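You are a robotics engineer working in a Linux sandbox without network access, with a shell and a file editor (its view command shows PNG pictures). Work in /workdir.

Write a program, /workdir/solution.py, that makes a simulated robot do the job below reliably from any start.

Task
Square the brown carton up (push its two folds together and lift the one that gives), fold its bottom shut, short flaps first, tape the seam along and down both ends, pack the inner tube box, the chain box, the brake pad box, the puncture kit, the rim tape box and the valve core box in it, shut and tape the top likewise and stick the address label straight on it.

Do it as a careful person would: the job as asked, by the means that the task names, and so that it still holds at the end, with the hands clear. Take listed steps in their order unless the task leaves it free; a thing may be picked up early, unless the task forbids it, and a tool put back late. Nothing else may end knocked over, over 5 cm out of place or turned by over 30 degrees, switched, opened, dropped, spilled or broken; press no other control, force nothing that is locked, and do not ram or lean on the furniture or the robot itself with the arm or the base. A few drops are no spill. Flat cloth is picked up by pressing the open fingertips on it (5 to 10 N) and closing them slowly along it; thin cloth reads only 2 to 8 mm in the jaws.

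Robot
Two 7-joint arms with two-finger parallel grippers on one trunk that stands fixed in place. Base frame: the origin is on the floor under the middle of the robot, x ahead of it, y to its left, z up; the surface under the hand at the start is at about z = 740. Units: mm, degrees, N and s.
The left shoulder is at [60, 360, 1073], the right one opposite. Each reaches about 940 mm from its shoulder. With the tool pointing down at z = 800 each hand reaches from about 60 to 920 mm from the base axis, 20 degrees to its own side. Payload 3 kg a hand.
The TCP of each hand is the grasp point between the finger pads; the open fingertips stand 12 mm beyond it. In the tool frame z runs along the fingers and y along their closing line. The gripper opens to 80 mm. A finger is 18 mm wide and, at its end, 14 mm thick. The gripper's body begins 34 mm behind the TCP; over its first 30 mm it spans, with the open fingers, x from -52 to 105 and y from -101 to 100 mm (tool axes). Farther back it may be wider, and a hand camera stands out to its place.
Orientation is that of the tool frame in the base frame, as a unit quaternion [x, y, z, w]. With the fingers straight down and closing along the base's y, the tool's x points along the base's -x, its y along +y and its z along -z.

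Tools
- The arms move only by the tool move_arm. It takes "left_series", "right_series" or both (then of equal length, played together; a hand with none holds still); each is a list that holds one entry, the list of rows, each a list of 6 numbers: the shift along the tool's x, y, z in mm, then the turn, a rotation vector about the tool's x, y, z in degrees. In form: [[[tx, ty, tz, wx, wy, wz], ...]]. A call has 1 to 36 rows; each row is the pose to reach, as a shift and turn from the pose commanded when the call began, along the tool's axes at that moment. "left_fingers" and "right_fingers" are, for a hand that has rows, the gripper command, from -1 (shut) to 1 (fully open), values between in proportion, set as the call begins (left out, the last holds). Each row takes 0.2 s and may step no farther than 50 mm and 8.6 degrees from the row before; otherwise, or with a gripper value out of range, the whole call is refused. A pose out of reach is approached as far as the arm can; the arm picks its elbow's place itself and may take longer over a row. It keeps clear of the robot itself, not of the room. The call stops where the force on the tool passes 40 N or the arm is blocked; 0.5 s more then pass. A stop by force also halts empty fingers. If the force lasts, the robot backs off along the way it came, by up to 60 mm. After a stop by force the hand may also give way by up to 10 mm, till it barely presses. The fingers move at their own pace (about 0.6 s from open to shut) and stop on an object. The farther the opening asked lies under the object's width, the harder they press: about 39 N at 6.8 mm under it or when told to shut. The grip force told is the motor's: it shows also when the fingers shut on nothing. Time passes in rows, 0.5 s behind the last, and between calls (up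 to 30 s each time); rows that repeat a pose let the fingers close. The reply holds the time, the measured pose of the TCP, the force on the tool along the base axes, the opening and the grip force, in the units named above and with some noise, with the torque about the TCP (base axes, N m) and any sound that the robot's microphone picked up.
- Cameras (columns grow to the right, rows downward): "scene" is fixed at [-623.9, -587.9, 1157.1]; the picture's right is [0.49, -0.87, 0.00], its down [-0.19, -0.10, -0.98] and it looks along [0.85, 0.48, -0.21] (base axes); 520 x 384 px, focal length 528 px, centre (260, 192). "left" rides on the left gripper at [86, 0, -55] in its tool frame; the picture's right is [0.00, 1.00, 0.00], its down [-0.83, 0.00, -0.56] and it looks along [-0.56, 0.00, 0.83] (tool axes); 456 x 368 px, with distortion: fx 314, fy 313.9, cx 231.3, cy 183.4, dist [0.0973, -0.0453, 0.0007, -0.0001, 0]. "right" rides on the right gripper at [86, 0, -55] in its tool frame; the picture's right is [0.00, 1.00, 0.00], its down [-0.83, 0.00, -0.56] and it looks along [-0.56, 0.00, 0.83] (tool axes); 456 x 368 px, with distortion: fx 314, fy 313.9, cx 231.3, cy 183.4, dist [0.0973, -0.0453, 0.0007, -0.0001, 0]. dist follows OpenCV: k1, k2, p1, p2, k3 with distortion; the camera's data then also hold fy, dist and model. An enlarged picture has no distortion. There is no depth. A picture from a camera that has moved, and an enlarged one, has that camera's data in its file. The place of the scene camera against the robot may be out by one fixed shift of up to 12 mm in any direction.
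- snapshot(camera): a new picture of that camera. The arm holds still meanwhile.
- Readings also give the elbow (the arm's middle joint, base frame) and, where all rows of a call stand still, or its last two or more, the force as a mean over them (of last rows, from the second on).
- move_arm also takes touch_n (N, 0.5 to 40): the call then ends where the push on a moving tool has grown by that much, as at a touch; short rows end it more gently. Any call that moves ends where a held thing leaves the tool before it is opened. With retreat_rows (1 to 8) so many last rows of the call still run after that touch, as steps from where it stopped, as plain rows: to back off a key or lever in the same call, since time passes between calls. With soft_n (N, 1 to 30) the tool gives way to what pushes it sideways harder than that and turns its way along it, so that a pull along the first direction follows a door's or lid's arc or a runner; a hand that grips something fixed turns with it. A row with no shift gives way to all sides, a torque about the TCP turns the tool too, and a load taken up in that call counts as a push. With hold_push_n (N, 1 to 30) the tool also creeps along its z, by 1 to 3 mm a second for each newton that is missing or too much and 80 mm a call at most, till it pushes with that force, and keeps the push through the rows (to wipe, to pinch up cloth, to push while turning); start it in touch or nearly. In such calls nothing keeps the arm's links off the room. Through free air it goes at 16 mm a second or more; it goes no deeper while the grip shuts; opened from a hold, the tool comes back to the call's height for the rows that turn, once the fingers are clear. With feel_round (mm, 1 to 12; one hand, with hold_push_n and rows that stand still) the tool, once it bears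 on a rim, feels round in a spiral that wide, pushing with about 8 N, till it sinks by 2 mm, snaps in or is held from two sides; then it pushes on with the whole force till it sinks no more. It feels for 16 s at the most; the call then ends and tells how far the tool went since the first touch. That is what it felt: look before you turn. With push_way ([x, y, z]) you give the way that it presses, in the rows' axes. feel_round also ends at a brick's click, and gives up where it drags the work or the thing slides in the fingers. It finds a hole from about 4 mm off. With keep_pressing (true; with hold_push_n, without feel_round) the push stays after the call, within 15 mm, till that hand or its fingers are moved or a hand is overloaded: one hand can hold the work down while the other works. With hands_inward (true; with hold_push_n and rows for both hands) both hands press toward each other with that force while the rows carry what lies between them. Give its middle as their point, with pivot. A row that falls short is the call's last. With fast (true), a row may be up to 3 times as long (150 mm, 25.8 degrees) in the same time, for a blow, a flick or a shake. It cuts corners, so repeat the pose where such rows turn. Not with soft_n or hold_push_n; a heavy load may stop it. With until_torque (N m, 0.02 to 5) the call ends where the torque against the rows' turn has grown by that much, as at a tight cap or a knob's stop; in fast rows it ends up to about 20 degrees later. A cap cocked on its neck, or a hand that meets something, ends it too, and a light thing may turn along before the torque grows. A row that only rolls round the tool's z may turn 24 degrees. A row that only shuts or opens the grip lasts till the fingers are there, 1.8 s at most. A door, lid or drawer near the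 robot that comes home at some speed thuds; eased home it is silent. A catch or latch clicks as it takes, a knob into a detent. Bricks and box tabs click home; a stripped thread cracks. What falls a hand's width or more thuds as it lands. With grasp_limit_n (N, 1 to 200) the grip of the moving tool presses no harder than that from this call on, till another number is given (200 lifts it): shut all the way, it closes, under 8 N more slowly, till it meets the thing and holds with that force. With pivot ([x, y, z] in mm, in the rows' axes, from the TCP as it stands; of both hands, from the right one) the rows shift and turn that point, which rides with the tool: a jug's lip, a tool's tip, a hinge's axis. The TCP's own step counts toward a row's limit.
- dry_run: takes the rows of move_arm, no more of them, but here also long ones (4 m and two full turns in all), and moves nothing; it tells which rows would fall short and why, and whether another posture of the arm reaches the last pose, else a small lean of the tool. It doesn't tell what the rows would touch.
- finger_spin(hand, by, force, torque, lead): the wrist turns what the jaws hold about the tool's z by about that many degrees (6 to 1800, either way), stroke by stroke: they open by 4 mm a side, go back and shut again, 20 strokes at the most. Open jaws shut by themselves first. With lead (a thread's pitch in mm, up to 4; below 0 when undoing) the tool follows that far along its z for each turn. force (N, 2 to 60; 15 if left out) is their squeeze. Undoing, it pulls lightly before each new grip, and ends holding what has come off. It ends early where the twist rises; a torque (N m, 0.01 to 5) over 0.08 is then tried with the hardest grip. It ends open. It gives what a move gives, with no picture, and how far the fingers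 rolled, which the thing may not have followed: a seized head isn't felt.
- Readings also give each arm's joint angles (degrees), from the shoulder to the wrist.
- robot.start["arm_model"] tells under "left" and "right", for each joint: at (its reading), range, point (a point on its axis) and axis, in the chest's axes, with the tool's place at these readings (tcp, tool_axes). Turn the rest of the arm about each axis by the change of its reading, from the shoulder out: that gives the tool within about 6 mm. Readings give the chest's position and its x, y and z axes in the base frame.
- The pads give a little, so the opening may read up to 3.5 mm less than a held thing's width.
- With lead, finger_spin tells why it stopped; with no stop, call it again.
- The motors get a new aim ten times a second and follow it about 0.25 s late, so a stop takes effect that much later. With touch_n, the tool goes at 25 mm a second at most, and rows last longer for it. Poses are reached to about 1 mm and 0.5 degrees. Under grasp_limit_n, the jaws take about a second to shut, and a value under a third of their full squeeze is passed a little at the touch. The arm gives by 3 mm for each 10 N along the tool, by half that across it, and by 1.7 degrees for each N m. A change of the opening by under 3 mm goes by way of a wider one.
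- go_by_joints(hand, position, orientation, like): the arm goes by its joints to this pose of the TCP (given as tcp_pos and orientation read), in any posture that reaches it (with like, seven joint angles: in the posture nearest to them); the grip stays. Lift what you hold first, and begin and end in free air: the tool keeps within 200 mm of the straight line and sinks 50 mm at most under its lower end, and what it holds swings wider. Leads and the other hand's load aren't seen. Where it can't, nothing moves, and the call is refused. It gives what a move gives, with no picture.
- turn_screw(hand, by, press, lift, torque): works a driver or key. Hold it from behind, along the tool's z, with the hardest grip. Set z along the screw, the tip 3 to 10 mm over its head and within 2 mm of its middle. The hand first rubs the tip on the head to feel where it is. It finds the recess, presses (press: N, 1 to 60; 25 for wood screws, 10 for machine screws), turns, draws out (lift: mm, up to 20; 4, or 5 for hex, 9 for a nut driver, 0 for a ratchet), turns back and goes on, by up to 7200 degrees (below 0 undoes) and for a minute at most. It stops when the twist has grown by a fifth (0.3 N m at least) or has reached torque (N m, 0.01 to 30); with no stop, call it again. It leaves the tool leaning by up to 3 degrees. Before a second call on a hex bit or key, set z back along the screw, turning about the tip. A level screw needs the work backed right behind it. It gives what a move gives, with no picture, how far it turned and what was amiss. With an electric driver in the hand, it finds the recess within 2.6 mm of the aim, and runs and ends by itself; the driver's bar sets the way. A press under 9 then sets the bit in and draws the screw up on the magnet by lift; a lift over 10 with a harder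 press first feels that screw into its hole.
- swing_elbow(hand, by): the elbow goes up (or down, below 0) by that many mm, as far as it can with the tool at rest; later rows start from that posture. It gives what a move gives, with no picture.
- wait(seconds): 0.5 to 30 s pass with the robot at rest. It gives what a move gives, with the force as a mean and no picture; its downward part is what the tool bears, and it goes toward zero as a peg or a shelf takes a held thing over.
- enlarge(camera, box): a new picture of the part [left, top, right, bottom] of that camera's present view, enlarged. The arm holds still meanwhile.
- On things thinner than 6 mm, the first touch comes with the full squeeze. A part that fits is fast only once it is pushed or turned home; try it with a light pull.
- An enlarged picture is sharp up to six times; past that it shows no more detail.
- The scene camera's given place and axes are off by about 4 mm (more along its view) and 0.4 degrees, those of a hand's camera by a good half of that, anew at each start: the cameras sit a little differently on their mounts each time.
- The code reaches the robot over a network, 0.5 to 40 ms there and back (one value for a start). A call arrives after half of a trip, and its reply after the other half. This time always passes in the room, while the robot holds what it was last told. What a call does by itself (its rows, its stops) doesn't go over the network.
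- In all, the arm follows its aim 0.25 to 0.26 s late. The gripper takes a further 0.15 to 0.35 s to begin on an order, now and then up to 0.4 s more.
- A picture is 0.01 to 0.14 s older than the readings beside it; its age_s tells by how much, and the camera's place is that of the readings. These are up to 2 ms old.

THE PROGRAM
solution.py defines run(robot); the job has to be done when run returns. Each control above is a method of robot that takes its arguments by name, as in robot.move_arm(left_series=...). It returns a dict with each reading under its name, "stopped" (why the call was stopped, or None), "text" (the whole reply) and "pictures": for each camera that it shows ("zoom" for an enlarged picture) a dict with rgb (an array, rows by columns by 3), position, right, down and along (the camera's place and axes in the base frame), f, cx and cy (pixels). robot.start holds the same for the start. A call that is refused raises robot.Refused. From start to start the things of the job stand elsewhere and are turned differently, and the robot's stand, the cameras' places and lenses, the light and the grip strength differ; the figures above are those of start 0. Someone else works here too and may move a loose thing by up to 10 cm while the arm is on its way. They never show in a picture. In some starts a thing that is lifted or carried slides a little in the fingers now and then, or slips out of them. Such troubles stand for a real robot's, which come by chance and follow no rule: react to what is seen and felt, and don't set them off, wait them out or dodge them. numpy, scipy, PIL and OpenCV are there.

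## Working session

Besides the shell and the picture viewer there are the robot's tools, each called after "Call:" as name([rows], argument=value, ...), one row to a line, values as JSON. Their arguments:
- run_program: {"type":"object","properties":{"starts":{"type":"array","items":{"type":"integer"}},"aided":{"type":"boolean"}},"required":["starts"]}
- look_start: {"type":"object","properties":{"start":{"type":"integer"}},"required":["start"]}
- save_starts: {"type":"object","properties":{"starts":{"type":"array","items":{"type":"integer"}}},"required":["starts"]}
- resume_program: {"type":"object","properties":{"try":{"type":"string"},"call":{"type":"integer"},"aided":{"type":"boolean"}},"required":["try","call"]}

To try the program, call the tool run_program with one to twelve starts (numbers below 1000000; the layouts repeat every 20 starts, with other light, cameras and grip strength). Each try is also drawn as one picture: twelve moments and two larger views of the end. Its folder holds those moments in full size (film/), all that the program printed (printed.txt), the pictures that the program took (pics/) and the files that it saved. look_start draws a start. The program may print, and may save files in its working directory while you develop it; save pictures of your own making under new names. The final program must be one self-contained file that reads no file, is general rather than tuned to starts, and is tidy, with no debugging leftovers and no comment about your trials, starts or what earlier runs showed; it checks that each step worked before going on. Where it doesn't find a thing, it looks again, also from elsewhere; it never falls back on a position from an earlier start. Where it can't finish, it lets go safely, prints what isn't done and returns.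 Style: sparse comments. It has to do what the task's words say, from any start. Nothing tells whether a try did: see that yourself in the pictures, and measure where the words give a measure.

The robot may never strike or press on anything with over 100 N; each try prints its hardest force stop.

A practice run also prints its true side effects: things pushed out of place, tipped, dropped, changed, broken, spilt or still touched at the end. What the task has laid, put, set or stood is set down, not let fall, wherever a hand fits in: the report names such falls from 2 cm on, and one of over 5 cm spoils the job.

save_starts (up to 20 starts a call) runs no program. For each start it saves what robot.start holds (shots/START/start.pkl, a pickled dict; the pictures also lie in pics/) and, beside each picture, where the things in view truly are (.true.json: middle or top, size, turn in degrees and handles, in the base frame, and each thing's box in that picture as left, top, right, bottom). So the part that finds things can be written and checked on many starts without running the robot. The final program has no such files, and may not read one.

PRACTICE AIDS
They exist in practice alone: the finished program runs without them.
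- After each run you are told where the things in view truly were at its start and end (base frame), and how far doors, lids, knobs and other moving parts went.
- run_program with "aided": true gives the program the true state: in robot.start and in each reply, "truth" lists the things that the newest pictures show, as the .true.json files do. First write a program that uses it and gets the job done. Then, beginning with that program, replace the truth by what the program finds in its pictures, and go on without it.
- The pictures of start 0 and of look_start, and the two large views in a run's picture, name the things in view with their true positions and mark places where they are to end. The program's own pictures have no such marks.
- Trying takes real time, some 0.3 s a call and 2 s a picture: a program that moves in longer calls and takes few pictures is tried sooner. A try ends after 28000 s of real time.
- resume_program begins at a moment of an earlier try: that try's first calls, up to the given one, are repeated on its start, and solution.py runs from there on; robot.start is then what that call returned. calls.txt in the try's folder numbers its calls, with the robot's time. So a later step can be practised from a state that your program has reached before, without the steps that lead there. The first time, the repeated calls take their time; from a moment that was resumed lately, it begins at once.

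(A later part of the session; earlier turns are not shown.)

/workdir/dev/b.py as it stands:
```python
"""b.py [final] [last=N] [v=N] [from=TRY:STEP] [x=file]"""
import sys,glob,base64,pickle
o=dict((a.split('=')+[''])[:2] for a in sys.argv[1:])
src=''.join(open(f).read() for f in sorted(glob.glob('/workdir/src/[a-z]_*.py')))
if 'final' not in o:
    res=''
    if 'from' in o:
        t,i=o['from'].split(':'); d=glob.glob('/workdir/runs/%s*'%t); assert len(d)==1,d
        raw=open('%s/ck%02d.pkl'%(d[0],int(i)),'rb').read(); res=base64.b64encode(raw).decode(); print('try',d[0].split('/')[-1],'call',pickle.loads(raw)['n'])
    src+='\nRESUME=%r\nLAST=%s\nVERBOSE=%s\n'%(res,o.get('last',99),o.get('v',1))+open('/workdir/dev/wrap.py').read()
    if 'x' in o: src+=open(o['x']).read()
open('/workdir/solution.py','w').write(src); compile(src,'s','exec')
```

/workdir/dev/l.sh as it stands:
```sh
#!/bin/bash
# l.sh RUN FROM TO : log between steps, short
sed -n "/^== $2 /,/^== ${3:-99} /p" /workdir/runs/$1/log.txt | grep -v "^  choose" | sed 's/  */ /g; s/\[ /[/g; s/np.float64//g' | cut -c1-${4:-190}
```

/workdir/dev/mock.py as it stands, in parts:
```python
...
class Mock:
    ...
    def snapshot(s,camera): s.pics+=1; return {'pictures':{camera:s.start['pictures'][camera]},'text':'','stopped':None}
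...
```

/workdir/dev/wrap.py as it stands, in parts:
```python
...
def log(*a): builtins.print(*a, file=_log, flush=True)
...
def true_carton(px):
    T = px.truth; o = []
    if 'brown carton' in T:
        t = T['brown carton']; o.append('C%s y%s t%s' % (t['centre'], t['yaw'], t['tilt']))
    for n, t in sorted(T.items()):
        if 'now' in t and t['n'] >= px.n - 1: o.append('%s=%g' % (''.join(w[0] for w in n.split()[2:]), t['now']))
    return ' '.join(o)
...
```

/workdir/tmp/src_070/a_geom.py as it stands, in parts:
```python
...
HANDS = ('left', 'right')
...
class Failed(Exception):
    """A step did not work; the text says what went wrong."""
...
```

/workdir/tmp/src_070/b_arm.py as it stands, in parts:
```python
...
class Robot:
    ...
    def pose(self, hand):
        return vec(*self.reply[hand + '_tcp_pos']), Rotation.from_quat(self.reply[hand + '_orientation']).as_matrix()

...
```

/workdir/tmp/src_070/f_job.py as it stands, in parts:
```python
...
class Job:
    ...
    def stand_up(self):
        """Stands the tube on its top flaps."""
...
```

```bash
cd /workdir; sed -n '/variant -177 12/,/variant -169/p' runs/071_start53/log.txt | grep -v choose | cut -c1-170; ls runs/071_start53/pics | grep right.png | tr '\n' ' '; grep -n snapshot runs/071_start53/calls.txt | tail -22 | cut -c1-60
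```

```text
PRINT variant -177 12 0
    122 move 220s r [ 522 -205 1046] F[-0.3  0.6  0. ] g50  
    123 move 221s r [ 522 -204  882] F[-0.7  0.3  0.5] g50  
  124 find_gun  [ 702.4 -224.1    4.5] err [-0.9  0.8] 0.5 0.3s
    125 move 222s r [ 523 -205  882] F[-0.3  0.   0.5] g50  
  126 find_gun  [ 702.5 -224.2    4.4] err [-0.7  0.8] 0.4 0.2s
    127 move 224s r [ 524 -206  816] F[-0.1  0.9 -0.3] g50  
    128 move 226s r [ 523 -205  771] F[ 0.4 -0.5  0.2] g50  
    129 move 228s r [ 524 -204  773] F[1.3 1.9 2.3] g24 T[-21   1   6]  
    131 move 233s r [ 525 -206 1070] F[-0.5  0.5 -5.2] g22 T[ 5 15  3] [6, 20, 16, 92, -5, 113, 11] 
    132 move 236s l [ 437   81 1032] F[-0.1 -0.1 -0.2] g80 [34, -11, 3, 137, 0, 54, -120] 
    133 move 237s l [ 437   81 1012] F[0.9 0.1 0.1] g80  
    134 move 238s l [437  81 971] F[-1.   0.  -0.4] g80  
    135 move 239s l [438  81 962] F[1.  0.1 0.4] g65  
    136 move 240s l [437  81 954] F[0.1 0.7 3.8] g54  
    137 move 242s l [438  80 944] F[1.3 0.7 4. ] g45  
    138 move 243s l [438  80 934] F[-0.2 -0.1  6.4] g42  
    139 move 244s l [438  80 931] F[-1.  -1.5  9.8] g41  
    140 move 249s r [ 681  108 1156] F[ 0.2 -0.1 -3.9] g22 T[ 1 -1  9] [11, 46, 20, 61, 65, 83, 77] 
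PRINT the tape gun has turned in the fingers
    142 move 250s r [ 681  109 1220] F[-1.8  0.  -4.1] g22 T[ 0 -2  8]  
    143 move 252s l [ 438   81 1059] F[ 0.4  0.2 -0.3] g41  
    144 move 255s l [ 494  269 1136] F[ 0.3  0.3 -0.4] g41 [16, -21, -4, 131, 1, 70, -79] 
    145 move 263s r [ 522 -203  899] F[-0.3  0.7 -3.7] g22 T[ 3 28 -8] [6, 5, 14, 143, -36, 28, 46] 
    146 move 265s r [ 521 -204  821] F[-0.1 -0.5 -4.7] g22 T[ 4 24 -9]  
    147 move 265s r [ 524 -205  819] F[-0.5 -0.2 -4.4] g22 T[ 7 23 -6]  
    148 move 268s l [ 494  269 1136] F[0.3 0.1 0.1] g41 [16, -21, -4, 131, 0, 69, -79] r [ 523 -206  788] F[-0.4  0.2 -0.4] g22 T[-8  5  4] [11, 23, 4, 138, -61, 17, 68] 
    149 move 270s r [ 524 -206  787] F[-0.2 -1.3  0.6] g55  
    150 move 271s r [ 526 -204  898] F[ 0.6  0.  -0.6] g55  
PRINT variant -169 10 1
087_right.png 091_right.png 093_right.png 106_right.png 119_right.png 138_right.png 152_right.png 154_right.png 158_right.png 171_right.png 183_right.png 185_right.png 197_right.png 210_right.png 229_right.png 242_right.png 244_right.png 248_right.png 260_right.png 279_right.png 60:60 120.5 s snapshot
67:67 134.4 s snapshot
68:68 134.5 s snapshot
71:71 139.7 s snapshot
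73:73 140.9 s snapshot
84:84 155.4 s snapshot
95:95 175.8 s snapshot
113:113 195.4 s snapshot
124:124 221.1 s snapshot
126:126 222.4 s snapshot
130:130 228.1 s snapshot
141:141 248.9 s snapshot
152:152 272.5 s snapshot
154:154 273.7 s snapshot
165:165 288.1 s snapshot
176:176 309.4 s snapshot
194:194 329.1 s snapshot
206:206 355.4 s snapshot
208:208 356.5 s snapshot
212:212 362.4 s snapshot
223:223 383.2 s snapshot
241:241 402.7 s snapshot
```

```bash
cd /workdir; python3 -c "
import cv2,numpy as np,glob
ims=[cv2.imread('runs/071_start53/pics/%s_right.png'%n) for n in (158,171,197,210,248,279)]
cv2.imwrite('tmp/m.png',np.vstack([np.hstack(ims[:3]),np.hstack(ims[3:])]))"
```

```text
(no output)
```

View /workdir/tmp/m.png

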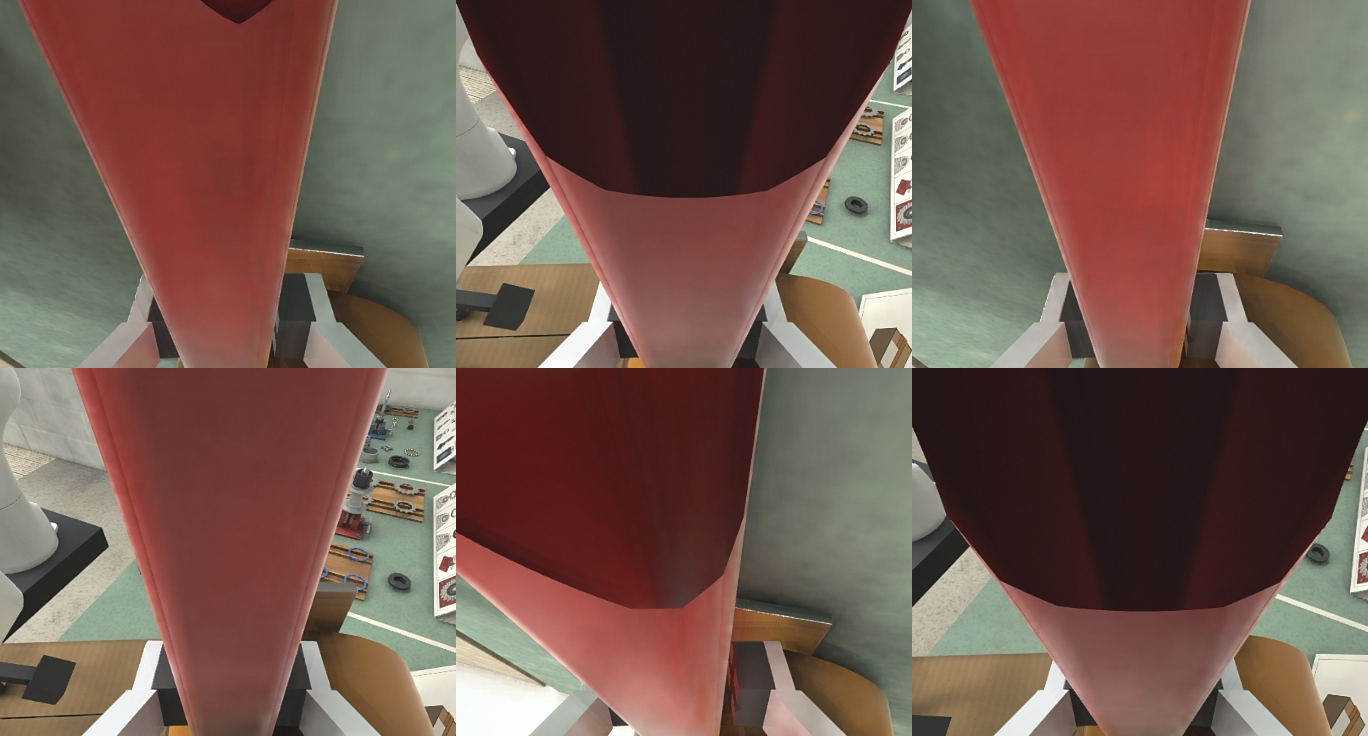

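```bash
cd /workdir; dev/l.sh 070_start52 6 7 230 | head -32; dev/l.sh 070_start54 1 3 230 | head -64
```

```text
== 6 tape the bottom (call 79, 155s)
 80 move 160s r [397 -305 1036] F[-0.7 -0.1 0.6] g50 [-8, -36, 19, 157, 8, 59, 4] 
 81 move 161s r [396 -306 883] F[-0.3 -0.1 -0.8] g50 
 82 find_gun [575.1 -342. -1.7] err [1.7 -0.8] 0.3 0.2s
 83 move 162s r [399 -304 881] F[0.8 0. -0.5] g50 
 84 find_gun [575.1 -341.8 -1.7] err [1.7 -0.5] 0.3 0.2s
 85 move 164s r [399 -300 814] F[-0.6 0.2 -0.3] g50 
 86 move 166s r [401 -302 769] F[-0.5 0.6 0.2] g50 
 87 move 168s r [401 -301 770] F[1.4 1.3 2.9] g22 T[-19 -3 6] 
 89 move 173s r [400 -302 1070] F[0. 0.3 -4. ] g22 T[5 14 8] [-29, 2, 36, 119, 3, 114, 8] 
 90 move 176s l [484 -106 1036] F[4.6 6.4 1.2] g80 [52, 16, -6, 103, 3, 61, -117] 
 91 move 176s l [482 -106 1015] F[1.7 5.1 1. ] g80 
 92 move 177s l [480 -107 977] F[0.3 -0.7 0.8] g80 
 93 move 178s l [481 -106 966] F[-0.2 0.2 0.7] g57 
 94 move 180s l [482 -106 959] F[-0.6 0.2 2.3] g47 
 95 move 181s l [483 -107 950] F[-1.6 -0.1 7.3] g36 
 96 move 182s l [483 -107 937] F[-1. -0.1 7.5] g33 
 97 move 184s l [483 -108 933] F[0.1 0.6 7.1] g33 
 98 move 186s l [496 -95 935] F[1.2 1.3 7.3] g32 [48, 23, -3, 107, 8, 51, -117] r [456 -234 1095] F[2.7 -1.2 -5.5] g25 [-30, 15, 36, 106, 23, 119, 31] stopped in row 9 (right hand): the force on the tool passed its limit at 41 N (
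PRINT tape the bottom: stopped in row 9 (right hand): the force on the tool passed its limit at 41 N (the readings are from after the stop); the commanded pose is now the measured one
 99 move 188s r [454 -236 1220] F[0.1 -0.3 -4.7] g22 T[0 3 8] 
 100 move 190s l [498 -83 1032] F[-0.2 0.7 1.6] g32 [46, 19, -3, 98, 7, 70, -114] r [452 -240 1229] F[-0.4 0.4 -2.7] g22 T[5 4 11] [-31, 9, 35, 94, 30, 135, 36] stopped in row 7 (left hand): the force on the tool passed its limit 
PRINT tape the bottom: stopped in row 7 (left hand): the force on the tool passed its limit at 46 N (the readings are from after the stop); the commanded pose is now the measured one
 101 move 191s r [452 -240 1229] F[0.1 0.2 -5.2] g22 T[7 8 8] 
 102 move 192s l [500 -82 1058] F[0.7 0. -0.1] g32 
 103 move 195s l [538 73 1135] F[0. -0.1 -0.9] g32 [41, -1, -10, 110, 2, 70, -60] 
 104 move 202s r [398 -304 821] F[0.2 0.1 -3.7] g22 T[10 26 2] [-58, 5, 62, 164, -32, 16, 37] 
 105 move 203s r [399 -304 820] F[0.8 -0.6 -4.1] g22 T[6 27 -1] 
 106 move 206s l [538 73 1135] F[0.2 0.8 -0.1] g32 [41, -1, -10, 110, 2, 70, -60] r [400 -303 770] F[0. -1. -1.7] g22 T[3 -7 3] [-38, 20, 35, 156, -69, 17, 64] stopped in row 15 (right hand): the force on the tool changed by as mu
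 107 move 208s r [399 -302 770] F[0.2 -0.2 0.8] g55 
 108 move 210s r [405 -303 882] F[0.4 0.8 -1.1] g55 
 109 move 214s l [537 73 1144] F[-0.1 0.1 -0.5] g80 [41, -1, -10, 110, 2, 71, -60] r [534 -256 1143] F[-0.3 0.7 0. ] g80 [-17, -15, 26, 123, 9, 71, -85] 
== 1 square the carton (call 10, 12s)
 11 move 22s l [440 75 1036] F[0.7 -0.1 0. ] g80 [25, -11, 11, 136, 5, 53, -57] r [442 -254 1036] F[0.7 0.3 -0.5] g80 [20, -24, -6, 149, 0, 54, -74] 
 13 find_flat [423.3 -18.7 12.9] err [-0.7 0.3] -0.1 0.5s
 14 move 38s l [414 16 881] F[0.7 -0.3 -0.4] g80 r [467 -202 882] F[0.9 -0.8 0.3] g80 
 15 move 39s l [415 15 784] F[0.5 -0.5 -0.7] g80 r [464 -200 787] F[-0.2 -0.4 -0.1] g80 
 16 move 41s l [414 16 764] F[-1.6 0.4 6. ] g80 r [465 -200 764] F[-3. 1.4 13.7] g80 
 17 move 42s l [414 16 764] F[-1.1 -0.5 5.4] g80 r [465 -200 765] F[-3.2 3.1 7.6] g80 
 18 move 43s l [415 16 763] F[-1.9 -0.5 5.8] g80 r [465 -200 766] F[-1.2 2.8 7.4] g80 
 19 move 45s l [418 31 763] F[-0.3 1.3 5.1] g80 r [423 -191 765] F[3.3 -2. 5.5] g79 
 20 move 46s l [419 30 788] F[-0.2 -0.1 -0.3] g80 r [422 -190 793] F[0.1 -0.9 0. ] g80 
 21 move 49s l [419 81 1036] F[-0.9 -0.3 0.4] g80 r [419 -245 1036] F[-0.5 0.2 -0.2] g80 
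 23 find_flat [421. -5.2 0.6] err [-1. 0.8] -0.4 0.5s
 plan [447.3 -129.9 0.6] cost 1.1 0.7s
 24 move 55s l [396 106 884] F[-0.2 -0.2 0.3] g40 [17, -1, 20, 153, 1, 28, -53] r [398 -215 890] F[-0.3 -0.5 -0.1] g80 [22, -10, 1, 163, 21, 25, 3] 
 25 move 57s l [396 106 818] F[0.1 -0.2 -0.3] g40 r [399 -216 828] F[-0.2 0. 0.3] g80 
 hover [1.7 1. -0.3] share 0.62
 28 move 59s l [396 125 764] F[-0.8 0.6 0.4] g40 r [398 -235 775] F[-0.3 -0.3 0.7] g80 
 29 move 60s l [396 126 757] F[0.2 0.3 -0.7] g40 r [399 -235 766] F[-0.1 0.6 0.8] g80 
 30 move 62s l [395 115 756] F[0.1 13.4 2.5] g40 r [399 -225 768] F[0.7 -13.6 1.3] g80 
 31 move 70s l [411 16 871] F[-0.3 0.7 0.5] g40 [14, 11, 30, 145, 11, 18, -57] r [412 -240 909] F[-0.5 -0.4 -0.4] g80 [19, -9, -13, 159, 62, 45, -46] 
 32 move 73s l [422 -54 894] F[0.2 1.9 0.3] g40 [-23, 38, 73, 138, 58, -3, -112] r [424 -218 933] F[-0.9 -0.6 1.1] g80 [20, -9, -15, 156, 68, 54, -50] 
 33 move 78s l [422 0 777] F[0.1 0.4 0. ] g40 [-29, 67, 68, 139, 50, -19, -130] r [424 -197 917] F[0. 0.4 2.3] g80 [20, -10, 2, 158, 34, 30, -7] 
 34 move 80s l [422 12 766] F[-0.1 -0.8 -0.3] g40 r [424 -223 924] F[0.6 -0.1 0. ] g80 
 35 move 81s l [423 12 866] F[0.6 -0.1 -0.5] g40 r [426 -282 965] F[-0.2 -0.1 -0.8] g80 
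 36 move 85s l [446 35 1117] F[0.6 -0.3 0.9] g80 [-90, 15, 134, 123, -10, 66, -42] r [444 -294 1116] F[0.5 -0.3 -0.3] g80 [23, -31, -12, 142, -5, 68, -76] 
 37 go_b 89s l [448 35 1114] F[-0.8 -0.4 0.3] g80 [38, -10, 1, 123, 2, 65, -51] 
 39 find_tube [446.7 -133.9 0.2 -10.9] err [24.7 -127.9] -0.8 C[422.0, -6.0, 742.0] y-89.0 t0 bbf=0 btf=0 bw=101.3 lbf=0 ltf=0 lw=78.7 rbf=0.1 rtf=-0 rw=78.7 0.1s
== 2 stand it bottom up (call 39, 89s)
 plan [490. -44. 96.] cost 1.2 1.6s
 40 move 95s l [445 -7 969] F[0.1 0.5 0.5] g72 [49, 0, -6, 140, 117, 22, -167] r [448 -300 966] F[-0.5 -0.3 0. ] g72 [58, -41, -68, 164, 36, 24, -142] 
 41 move 97s l [446 -8 847] F[-0.2 0.1 0.6] g72 r [448 -300 841] F[-0.6 0.2 0.3] g72 
 42 move 98s l [444 -25 847] F[-3.7 10. 4.8] g72 r [450 -283 842] F[3.1 -7.8 0.5] g73 
 43 move 105s l [502 84 956] F[-0.2 -0.6 0.1] g72 [27, 25, -18, 117, 67, 96, -75] r [531 -167 954] F[-0.4 -0.5 0.1] g72 [139, -46, -127, 107, 24, 89, -58] 
 44 move 106s l [505 84 925] F[0.2 0. 0.4] g72 [26, 29, -17, 116, 68, 95, -78] r [537 -171 932] F[0.6 0.3 1.2] g72 [139, -48, -128, 106, 22, 87, -59] stopped in row 4 (right hand): the force on the tool passed its limit at 58 N (t
PRINT stand it bottom up: stopped in row 4 (right hand): the force on the tool passed its limit at 58 N (the readings are from after the stop); the commanded pose is now the measured one
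 45 move 111s l [505 83 823] F[0.5 0.9 1. ] g72 [24, 42, -13, 111, 70, 92, -85] r [536 -171 831] F[0. -0.1 -0.2] g65 [142, -62, -132, 102, 13, 81, -61] stopped in row 22 (left hand): the force on the tool changed by as much as was
 46 move 112s l [504 106 823] F[0.5 0.2 1. ] g72 r [540 -193 830] F[-0.2 -0.2 -0.9] g65 
 47 move 115s r [554 -206 1061] F[0.1 -0.1 0.9] g65 [130, -43, -118, 100, 24, 99, -51] 
 48 move 118s l [513 120 1062] F[0.2 -0.2 -0.5] g72 [22, 14, -17, 115, 63, 102, -66] 
 49 move 122s l [488 123 1144] F[-0.4 0.4 0.3] g80 [32, -13, -3, 123, 1, 69, -62] r [490 -208 1142] F[0.3 0.4 0.1] g80 [126, 42, -122, 126, 36, 82, -100] 
 50 go_b 127s r [490 -209 1144] F[1.2 0.1 0. ] g80 [19, -19, 0, 128, 2, 70, -72] 
 52 find_carton None C[405.0, 36.0, 742.0] y-66.0 t0 bbf=0.2 btf=0.2 bw=149.2 ltf=1 lw=30.8 rbf=0.6 rw=30.8 2.2s
 53 move 132s l [570 133 1185] F[0.5 -0.7 -0.9] g80 r [410 -221 1186] F[0. 0. -0.4] g80 
 55 find_carton None C[405.0, 36.0, 742.0] y-66.0 t0 bbf=0.2 btf=0.2 bw=149.2 ltf=1 lw=30.8 rbf=0.6 rw=30.8 1.7s
 56 move 136s l [427 140 1184] F[0.3 0.2 -0.1] g80 r [555 -225 1186] F[0.4 0.4 0.3] g80 
 58 find_carton None C[405.0, 36.0, 742.0] y-66.0 t0 bbf=0.2 btf=0.2 bw=149.2 ltf=1 lw=30.8 rtf=-0 rw=30.8 2.0s
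PRINT stand it bottom up: the carton is not to be seen
 59 move 138s r [554 -225 1205] F[-0.1 0.2 0.2] g80 
 60 move 139s l [427 141 1206] F[0. -0.7 0.5] g80 
 61 move 141s l [489 118 1141] F[0.5 -0.5 0.8] g80 r [491 -210 1143] F[-0.5 0.7 -0.2] g80 
 63 find_carton None C[405.0, 36.0, 742.0] y-66.0 t0 bbf=0.2 btf=0.2 bw=149.2 ltf=1 lw=30.8 rbf=0.6 rw=30.8 1.9s
 64 move 144s l [574 134 1186] F[0.2 0.3 0.1] g80 r [407 -220 1184] F[-0.3 0.7 0.6] g80 
 66 find_carton None C[405.0, 36.0, 742.0] y-66.0 t0 bbf=0.2 btf=0.2 bw=149.2 ltf=1 lw=30.8 rbf=0.6 rw=30.8 1.4s
 67 move 148s l [422 140 1184] F[0.9 -1. 1. ] g80 r [558 -228 1184] F[-0.6 -0.3 -0.2] g80 
 69 find_carton None C[405.0, 36.0, 742.0] y-66.0 t0 bbf=0.2 btf=0.2 bw=149.2 lbf=0 ltf=1 lw=30.8 rtf=-0 rw=30.8 2.0s
PRINT stand it bottom up: the carton is not to be seen
 70 move 151s r [558 -229 1205] F[-0.3 0.9 -0.3] g80 
 71 move 152s l [423 139 1206] F[0.2 -0.3 -1.6] g80 
 72 move 154s l [490 122 1144] F[-0.1 0. -0.6] g80 r [491 -208 1143] F[-0.6 0.3 0.3] g80 
 74 find_carton None C[405.0, 36.0, 742.0] y-66.0 t0 bbf=0.2 btf=0.2 bw=149.2 ltf=1 lw=30.8 rbf=0.6 rw=30.8 2.2s
 75 move 158s l [573 131 1184] F[-0.5 0.7 -0.4] g80 r [409 -219 1183] F[-0.6 0.2 -0.4] g80 
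 77 find_carton None C[405.0, 36.0, 742.0] y-66.0 t0 bbf=0.2 btf=0.2 bw=149.2 ltf=1 lw=30.8 rbf=0.6 rw=30.8 2.0s
 78 move 163s l [423 139 1183] F[0.4 0.6 0.4] g80 r [554 -226 1190] F[0.4 -0.3 0.4] g80 
 80 find_carton None C[405.0, 36.0, 742.0] y-66.0 t0 bbf=0.2 btf=0.2 bw=149.2 lbf=0 ltf=1 lw=30.8 rw=30.8 1.5s
```

View /workdir/runs/070_start54/film.png

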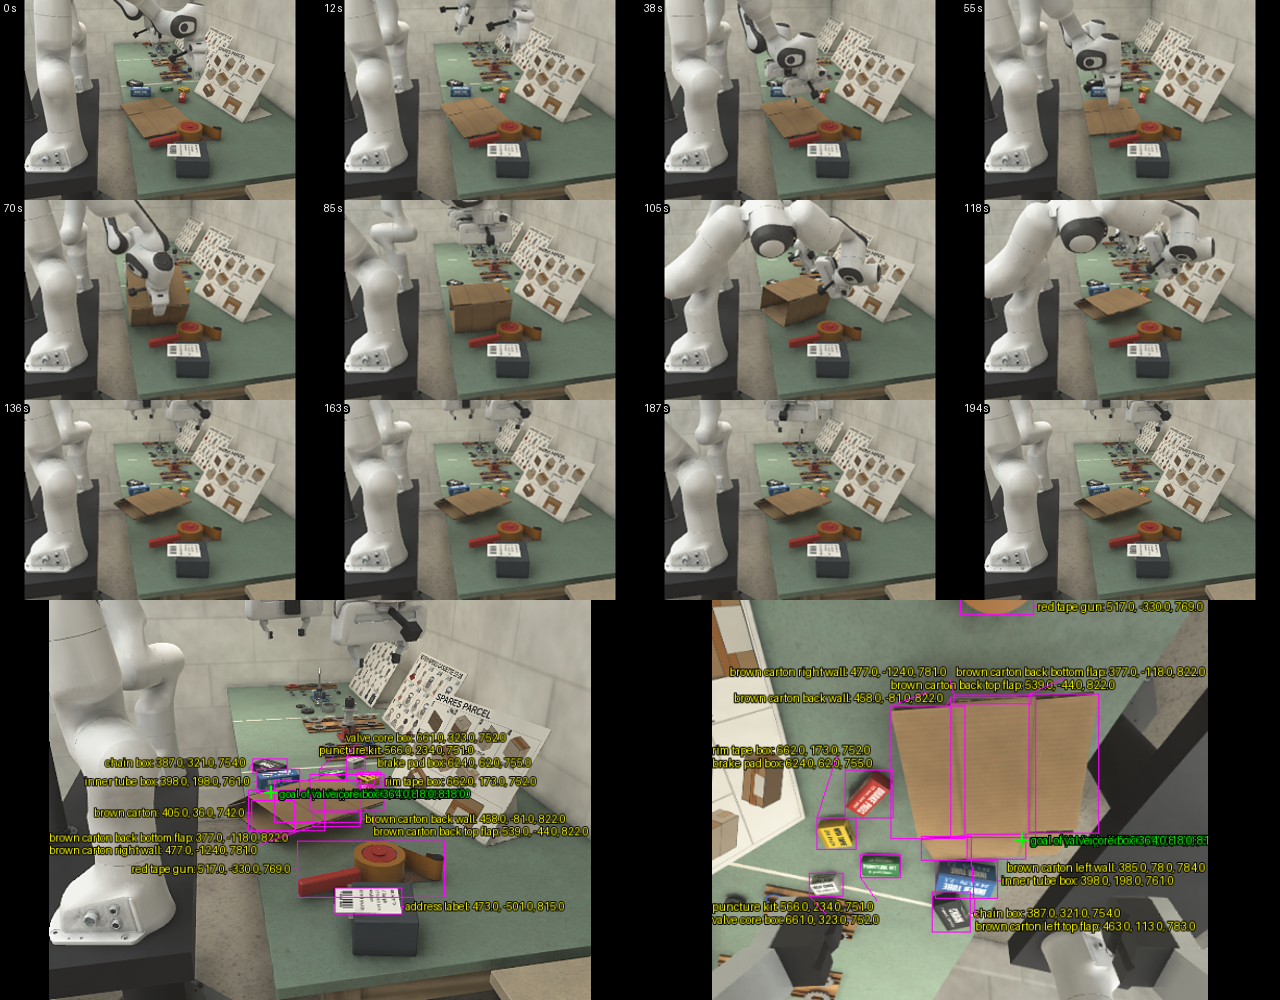

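```bash
cd /workdir; cat > dev/x3.py <<'EOF'
def experiment(job, px):
    bot = job.bot; mv = bot.move
    def move(**k):
        if k.get('step') == 25 and len(k['left']) == 13:
            for i in range(0, 13, 1):
                mv(left=k['left'][i], right=k['right'][i], step=25)
                log('   q', *[np.round(bot.reply[h + '_joint angles']).astype(int) for h in HANDS], [bot.pose(h)[0] - bot.aim[h][0] for h in HANDS])
                if i % 2 == 0: cv2.imwrite('s%02d.png' % i, px.snapshot(camera='scene')['pictures']['scene']['rgb'][:, :, ::-1]); log(true_carton(px))
            raise Failed('end')
        mv(**k)
    bot.move = lambda *a, **k: move(**dict(zip(HANDS, a)), **k)
    job.stand_up()
EOF
python3 dev/b.py from=070_start54:2 x=dev/x3.py; for s in 40 42 44 45 48 52 53; do dev/l.sh 070_start$s 2 3 200 | sed -n '2,7p'; done
```

```text
try 070_start54 call 39
 plan [490. 44. 96.] cost 0.7 1.0s
 45 move 90s l [469 138 968] F[0. 0.9 0.1] g72 [46, -9, -25, 152, 89, 37, -163] r [444 -154 968] F[1. 0.1 -0.3] g72 [96, -49, -76, 167, 32, -13, -120] 
 46 move 91s r [444 -155 998] F[-0.4 -0.3 0.6] g72 
 47 go_b 94s r [443 -154 999] F[0.1 -0.9 -0.5] g72 [23, -20, 1, 159, 96, 31, -156] 
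 48 move 95s l [470 137 845] F[-0.8 -0.3 -0.1] g72 r [444 -154 846] F[0.4 -1.5 1.3] g72 
 49 move 97s l [466 121 846] F[-2.8 9. 2.8] g72 r [446 -137 846] F[1.7 -7.3 1.6] g72 
 plan [424. 22. 96.] cost 0.0 1.1s
 29 move 58s l [420 168 966] F[-1.2 0. -0.4] g72 [27, -19, -6, 162, 96, 35, -165] r [422 -122 969] F[0.1 0.5 0.3] g72 [104, -53, -72, 162, 65, -15, -150] 
 30 move 59s r [424 -123 999] F[0.3 -0.3 -0.3] g72 
 31 go_b 62s r [424 -123 999] F[-0.3 0. 0.5] g72 [28, -20, 1, 159, 97, 32, -157] 
 32 move 63s l [421 167 843] F[0. 0.3 0.8] g72 r [425 -124 846] F[-0.8 0.7 0.3] g72 
 33 move 65s l [420 151 844] F[-2.6 9.9 4.6] g72 r [425 -107 846] F[3.5 -7.3 1.1] g72 
 plan [490. 110. 96.] cost 0.7 1.0s
 45 move 87s l [442 189 970] F[0.9 0.5 0.1] g72 [62, -24, -42, 160, 96, 20, -168] r [481 -101 968] F[0. 1. -0.3] g72 [51, -5, -26, 147, 92, 37, -163] 
 46 move 89s l [441 186 845] F[0. 0.6 1.2] g72 r [476 -103 850] F[-0.4 -0.7 -0.6] g72 
 47 move 90s l [442 169 846] F[-4.2 9.3 2.9] g72 r [475 -87 848] F[2.3 -7. 1.3] g72 
 48 move 94s l [504 241 956] F[-0.6 5.7 -0.2] g72 [37, 33, -48, 115, 62, 116, -89] r [530 -15 956] F[0.7 -5. -1.1] g72 [37, 38, -24, 97, 69, 106, -72] 
 49 move 96s l [503 240 873] F[-1.4 6.3 -0.3] g72 r [532 -16 876] F[0.7 -6.7 -1.3] g72 
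 plan [534. -44. 96.] cost 0.3 1.2s
 43 move 97s l [565 72 982] F[-0.7 0.2 0.7] g72 [18, 8, 4, 131, 87, 45, -171] r [479 -207 967] F[-0.2 0.2 0.9] g72 [41, -14, -24, 156, 109, 24, -169] 
 44 move 98s l [564 73 845] F[-0.4 -0.2 0.6] g72 r [479 -207 846] F[-0.2 0.1 0.3] g72 
 45 move 100s l [560 58 845] F[0.2 7.2 3.9] g72 r [485 -189 845] F[-0.1 -5.2 -0.6] g72 
 46 move 101s l [560 57 845] F[0.9 9.5 4.1] g72 r [486 -190 845] F[-1.5 -7.6 0.7] g72 
 47 move 107s l [548 87 955] F[-1.5 10. -2. ] g72 [14, 26, -3, 112, 62, 87, -78] r [575 -169 955] F[1.1 -9.3 0.1] g72 [21, 41, -24, 91, 58, 116, -79] 
 plan [564. 110. 96.] cost 0.2 1.2s
 29 move 59s l [546 250 983] F[-0.1 0.2 0.7] g72 [-2, -4, 5, 146, 90, 46, -175] r [552 -43 983] F[0.6 0.5 0.6] g72 [26, 6, 4, 132, 109, 29, -175] 
 30 move 61s l [546 248 845] F[-0.4 0. -0.5] g72 r [550 -43 844] F[0.1 0.7 0.4] g72 
 31 move 62s l [546 232 846] F[0. 5.7 -1. ] g72 r [550 -26 845] F[1.6 -5.4 2.9] g72 
 32 move 64s l [546 231 846] F[-1. 8.8 -0.6] g72 r [550 -26 845] F[-0.2 -8.4 3.8] g72 
 33 move 70s l [578 241 956] F[-0.6 8. -0.4] g72 [-8, 29, 4, 106, 48, 96, -81] r [604 -15 955] F[1.6 -8.3 -1. ] g72 [18, 43, -3, 83, 58, 97, -71] 
 plan [490. -88. 96.] cost 0.5 1.1s
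 41 move 80s l [459 30 968] F[0. 0.4 0. ] g72 [48, -2, -10, 144, 108, 27, -165] r [446 -261 969] F[0.6 0.1 0.6] g72 [67, -48, -72, 168, 25, 11, -127] 
 42 move 82s r [444 -260 999] F[-0.1 0.2 0.3] g72 
 43 go_b 84s r [446 -261 998] F[0.2 -0.7 0. ] g72 [2, -24, -1, 162, 78, 47, -157] 
 44 move 85s l [462 32 844] F[-0.3 0.9 1.4] g72 r [444 -260 843] F[-0.2 -0.4 0. ] g72 
 45 move 87s l [459 14 844] F[-0.9 6.4 0. ] g72 r [447 -243 846] F[0.2 -6. 2.6] g72 
 plan [556. 66. 96.] cost 0.1 1.1s
 30 move 63s l [570 218 984] F[-0.8 0. 0.5] g72 [15, 1, -9, 140, 86, 48, -174] r [542 -75 968] F[-0.5 -0.7 0.1] g72 [35, 4, -6, 136, 104, 29, -161] 
 31 move 64s l [570 220 846] F[-0.6 0. 1.6] g72 r [543 -74 845] F[-0.3 -0.3 0.9] g72 
 32 move 66s l [568 202 846] F[-0.3 5.4 2. ] g72 r [544 -57 845] F[0.9 -4.5 0.7] g72 
 33 move 67s l [568 201 846] F[-1.6 5.8 2.8] g72 r [545 -56 845] F[0.2 -4.8 0.8] g72 
 34 move 68s l [568 201 846] F[-0.8 9.9 3.4] g72 r [545 -56 845] F[-0.6 -7.6 0.1] g72 
```

Call:
resume_program(try="070_start54", call=39, aided=true)

```text
start 54: the program ran to its end; ended at 113 s after 26 calls; force stops 0; side effects: none; picture: runs/072_start54/film.png
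truly, at the start (base frame, mm): brown carton middle [424.0, -19.0, 742.0], turned -77.0 degrees; inner tube box middle [407.0, 175.0, 761.0], turned -11.0 degrees; brown carton inside top [381.0, -29.0, 818.0], turned -77.0 degrees; chain box middle [387.0, 321.0, 754.0], turned 130.0 degrees; brake pad box middle [624.0, 62.0, 755.0], turned 67.0 degrees; puncture kit middle [565.0, 217.0, 751.0], turned -171.0 degrees; rim tape box middle [662.0, 173.0, 752.0], turned 118.0 degrees; valve core box middle [661.0, 323.0, 752.0], turned -150.0 degrees; address label middle [473.0, -501.0, 815.0], turned -103.0 degrees; brown carton back top flap middle [544.0, -145.0, 751.0], turned to 0.0 degrees (shut 90.0, open 0.0); red tape gun middle [518.0, -327.0, 769.0], turned 10.0 degrees; brown carton back wall middle [458.0, -165.0, 751.0], turned to 178.0 degrees (shut 90.0, open 0.0); brown carton right wall middle [465.0, -199.0, 744.0], turned to 2.0 degrees (shut 90.0, open 0.0); sprocket spacer middle [603.0, 405.0, 755.0], turned -90.0 degrees; brown carton front top flap middle [511.0, 1.0, 742.0], turned to 0.0 degrees (shut 90.0, open 0.0); brown carton right bottom flap middle [383.0, -218.0, 744.0], turned to -0.0 degrees (shut 90.0, open 0.0)
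truly, at the end (base frame, mm): brown carton middle [433.0, -58.0, 742.0], turned -71.0 degrees; chain box middle [387.0, 321.0, 754.0], turned 130.0 degrees; valve core box middle [661.0, 323.0, 752.0], turned -150.0 degrees; address label middle [473.0, -501.0, 815.0], turned -103.0 degrees; brown carton back top flap middle [530.0, -68.0, 890.0], turned to 0.2 degrees (shut 90.0, open 0.0); brown carton back wall middle [446.0, -97.0, 890.0], turned to 105.9 degrees (shut 90.0, open 0.0); brown carton left top flap middle [484.0, 55.0, 816.0], turned to 0.0 degrees (shut 90.0, open 0.0); brown carton right top flap middle [556.0, -156.0, 815.0], turned to 0.0 degrees (shut 90.0, open 0.0); brown carton right wall middle [476.0, -184.0, 815.0], turned to 74.1 degrees (shut 90.0, open 0.0); brown carton left wall middle [403.0, 28.0, 816.0], turned to 74.1 degrees (shut 90.0, open 0.0); brown carton back bottom flap middle [362.0, -126.0, 890.0], turned to 0.2 degrees (shut 90.0, open 0.0); brown carton right bottom flap middle [395.0, -211.0, 815.0], turned to 0.8 degrees (shut 90.0, open 0.0); brown carton front top flap middle [517.0, -30.0, 742.0], turned to 1.0 degrees (shut 90.0, open 0.0); brown carton left bottom flap middle [323.0, 0.0, 816.0], turned to 0.1 degrees (shut 90.0, open 0.0); red tape gun middle [517.0, -330.0, 769.0], turned 11.0 degrees; brown carton front bottom flap middle [349.0, -87.0, 742.0], turned to 0.9 degrees (shut 90.0, open 0.0)
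truly, parts that move: brown carton back top flap turns from 90 (shut) to 0 (open) degrees: 0 at the start, 0 to 0.2 on the way, 0.2 at the end; brown carton back wall turns from 90 (shut) to 0 (open) degrees: 178 at the start, 47.6 to 178 on the way, 105.9 at the end; brown carton right wall turns from 90 (shut) to 0 (open) degrees: 2 at the start, 2 to 132.4 on the way, 74.1 at the end; brown carton front top flap turns from 90 (shut) to 0 (open) degrees: 0 at the start, 0 to 1 on the way, 1 at the end; brown carton right bottom flap turns from 90 (shut) to 0 (open) degrees: -0 at the start, -0 to 0.8 on the way, 0.8 at the end; brown carton back bottom flap turns from 90 (shut) to 0 (open) degrees: 0 at the start, 0 to 0.2 on the way, 0.2 at the end; brown carton left top flap turns from 90 (shut) to 0 (open) degrees: 0 at the start, 0 to 0 on the way, 0 at the end; brown carton left wall turns from 90 (shut) to 0 (open) degrees: 2 at the start, 2 to 132.4 on the way, 74.1 at the end
```

```bash
cd /workdir; cat runs/072_start54/log.txt | sed 's/  */ /g; s/array//g' | cut -c1-170; python3 -c "
import cv2,numpy as np,glob
ims=[cv2.resize(cv2.imread(f)[20:300,80:400],None,fx=1.4,fy=1.4) for f in sorted(glob.glob('runs/072_start54/s*.png'))[:6]]
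cv2.imwrite('tmp/m.png',np.vstack([np.hstack(ims[:3]),np.hstack(ims[3:])]))"
```

```text
 choose (np.float64(1.6666666666666667), -25)
 choose (np.float64(9.484275098833779), -25)
 choose (np.float64(1.6666666666666667), -25)
 choose (np.float64(1.6666666666666667), -25)
 choose (np.float64(1.6666666666666667), -25)
 choose (np.float64(1.6666666666666667), -25)
 choose (np.float64(11.150941765500445), 0)
 choose (np.float64(1.6666666666666667), -25)
 choose (np.float64(9.484275098833779), -25)
 plan [490. -44. 96.] cost 1.2 1.6s
 40 move 95s l [447 -7 969] F[-0.7 0.1 0. ] g72 [47, 0, -3, 140, 117, 22, -167] r [ 449 -300 966] F[ 0. 0.9 -0.8] g72 [58, -41, -68, 164, 36, 24, -142] 
 41 move 97s l [448 -7 847] F[0.2 0.5 0.4] g72 r [ 446 -300 842] F[-0.1 -0.1 0.1] g72 
 42 move 99s l [446 -23 846] F[-1.8 9.6 3.6] g72 r [ 448 -284 843] F[ 2.5 -8.1 1.8] g72 
 43 move 100s l [449 -24 954] F[-0.4 7. -0.8] g72 r [ 449 -282 955] F[ 0.7 -6.8 -1.3] g72 
 q [ 51 4 -6 137 121 22 -170] [ 64 -41 -70 165 39 19 -144] [([ 2.9, 2.6, -1.9]), ([ 2. , -2.1, -1.6])]
C[450.0, -146.0, 848.0] y-88.0 t1 bw=94.1 lbf=0.1 ltf=0 lw=85.9 rbf=0 rtf=0 rw=85.9
 45 move 101s l [453 -15 954] F[-1.1 8.4 0.2] g72 r [ 455 -272 956] F[ 1.5 -6.9 -0.4] g72 
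 q [ 49 4 -6 138 108 25 -154] [ 65 -35 -69 161 39 26 -136] [([ 2.4, 2.7, -1.9]), ([ 1.7, -1.4, -0.7])]
 46 move 102s l [457 -6 955] F[-0.2 4.6 -1.2] g72 r [ 462 -264 958] F[ 0.7 -3.5 -0.9] g72 
 q [ 47 3 -7 139 98 30 -140] [ 67 -30 -69 157 38 34 -128] [([1.2, 2.2, 0.3]), ([ 1.3, -2.4, 0.5])]
C[435.0, -128.0, 853.0] y-87.0 t15 bw=94.8 lbf=0.1 ltf=0 lw=85.2 rbf=0 rtf=0 rw=85.2
 48 move 103s l [463 3 954] F[-1.3 6.2 -1.3] g72 r [ 468 -254 956] F[-0.1 -6.6 -0.3] g72 
 q [ 45 4 -9 139 89 35 -129] [ 72 -24 -73 152 39 41 -123] [([ 2.5, 2. , -0.8]), ([ 1.1, -2.6, -1.8])]
 49 move 104s l [467 12 954] F[-1.1 6.5 -0.9] g72 r [ 475 -246 956] F[-0.2 -6. -0.4] g72 
 q [ 43 4 -10 138 82 42 -120] [ 79 -19 -78 147 40 48 -118] [([2. , 1.5, 0.5]), ([ 0.5, -3.1, -2.8])]
C[421.0, -110.0, 861.0] y-86.0 t30 bw=94.4 lbf=0.1 ltf=0 lw=85.6 rbf=0 rtf=0 rw=85.6
 51 move 105s l [472 21 953] F[-0.4 7.1 -0.9] g72 r [ 482 -236 957] F[ 0.6 -6.5 -1. ] g72 
 q [ 41 6 -12 136 77 48 -113] [ 91 -13 -90 142 42 57 -113] [([ 2.2, 1.4, -0.4]), ([ 0.9, -2.9, -2. ])]
 52 move 106s l [477 31 954] F[-0.1 4.9 -0.2] g72 r [ 489 -227 957] F[ 1.5 -4.9 -0.8] g72 
 q [ 39 8 -13 134 74 55 -106] [ 106 -16 -103 137 37 61 -105] [([2. , 1.7, 0.5]), ([ 1. , -3. , -2.3])]
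C[411.0, -94.0, 877.0] y-86.0 t44 bw=94.8 lbf=0.1 ltf=0 lw=85.2 rbf=0 rtf=0 rw=85.2
 54 move 107s l [481 39 953] F[ 0.1 -0.2 0.1] g72 r [ 495 -214 957] F[-0.2 -1. -1.3] g72 
 q [ 37 10 -14 132 71 62 -100] [ 114 -22 -110 133 31 65 -95] [([ 1.5, 0.4, -0.5]), ([-0.8, -0.2, -2.1])]
 55 move 108s l [485 48 954] F[ 0.3 0.3 -0.8] g72 r [ 503 -204 957] F[-0.3 0.5 -0.1] g72 
 q [ 35 12 -15 129 69 69 -95] [ 121 -27 -116 128 28 69 -86] [([ 0.5, 0.7, -0.2]), ([ 0.3, 0.2, -1.3])]
C[433.0, -58.0, 742.0] y-71.0 t0 bbf=0.2 btf=0.2 bw=105.9 ltf=0 lw=74.1 rbf=0.8 rtf=0 rw=74.1
 57 move 110s l [490 57 953] F[ 0.1 -0.3 1. ] g72 r [ 510 -196 957] F[-0.2 -0.5 -1. ] g72 
 q [ 33 16 -16 126 68 76 -90] [ 126 -32 -119 122 25 74 -78] [([ 1.3, 0.1, -0.7]), ([ 0.6, -0.5, -1.1])]
 58 move 110s l [494 67 954] F[-0.2 -0.5 0.3] g72 r [ 517 -186 957] F[0.2 0.6 1. ] g72 
 q [ 31 18 -16 123 67 82 -85] [ 130 -37 -122 117 23 79 -71] [([ 0.9, 0.8, -0.4]), ([ 1. , -0.4, -0.7])]
C[433.0, -58.0, 742.0] y-71.0 t0 bbf=0.2 btf=0.2 bw=105.9 ltf=0 lw=74.1 rbf=0.8 rtf=0 rw=74.1
 60 move 112s l [500 76 954] F[ 0.9 0.1 -0.1] g72 r [ 523 -176 956] F[-0.8 0.6 -0.3] g72 
 q [ 28 22 -16 120 67 90 -80] [ 135 -41 -125 112 23 84 -65] [([ 1.4, 1.1, -0.6]), ([ 0.3, 0. , -0.9])]
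 61 move 113s l [504 84 955] F[-0.5 0.5 -0.9] g72 r [ 530 -167 956] F[ 0.5 -0.4 -0.7] g72 
 q [ 28 25 -18 116 67 96 -75] [ 138 -46 -126 107 24 88 -58] [([ 1.1, -1. , -0.7]), ([0.4, 0.4, 0.1])]
C[433.0, -58.0, 742.0] y-71.0 t0 bbf=0.2 btf=0.2 bw=105.9 ltf=0 lw=74.1 rbf=0.8 rtf=0 rw=74.1
FAILED Failed('end') [('experiment', 1952), ('stand_up', 1469), ('<lambda>', 1951), ('move', 1949)]
 left [504.5 83.5 954.9] aim [503.4 84.5 955.6] [ 28. 25. -18. 116. 67. 96. -75.]
 right [ 530.2 -166.6 955.7] aim [ 529.8 -167. 955.6] [ 138. -46. -126. 107. 24. 88. -58.]
end C[433.0, -58.0, 742.0] y-71.0 t0 bbf=0.2 btf=0.2 bw=105.9 fbf=0.9 ftf=1 lbf=0.1 ltf=0 lw=74.1 rbf=0.8 rtf=0 rw=74.1
```

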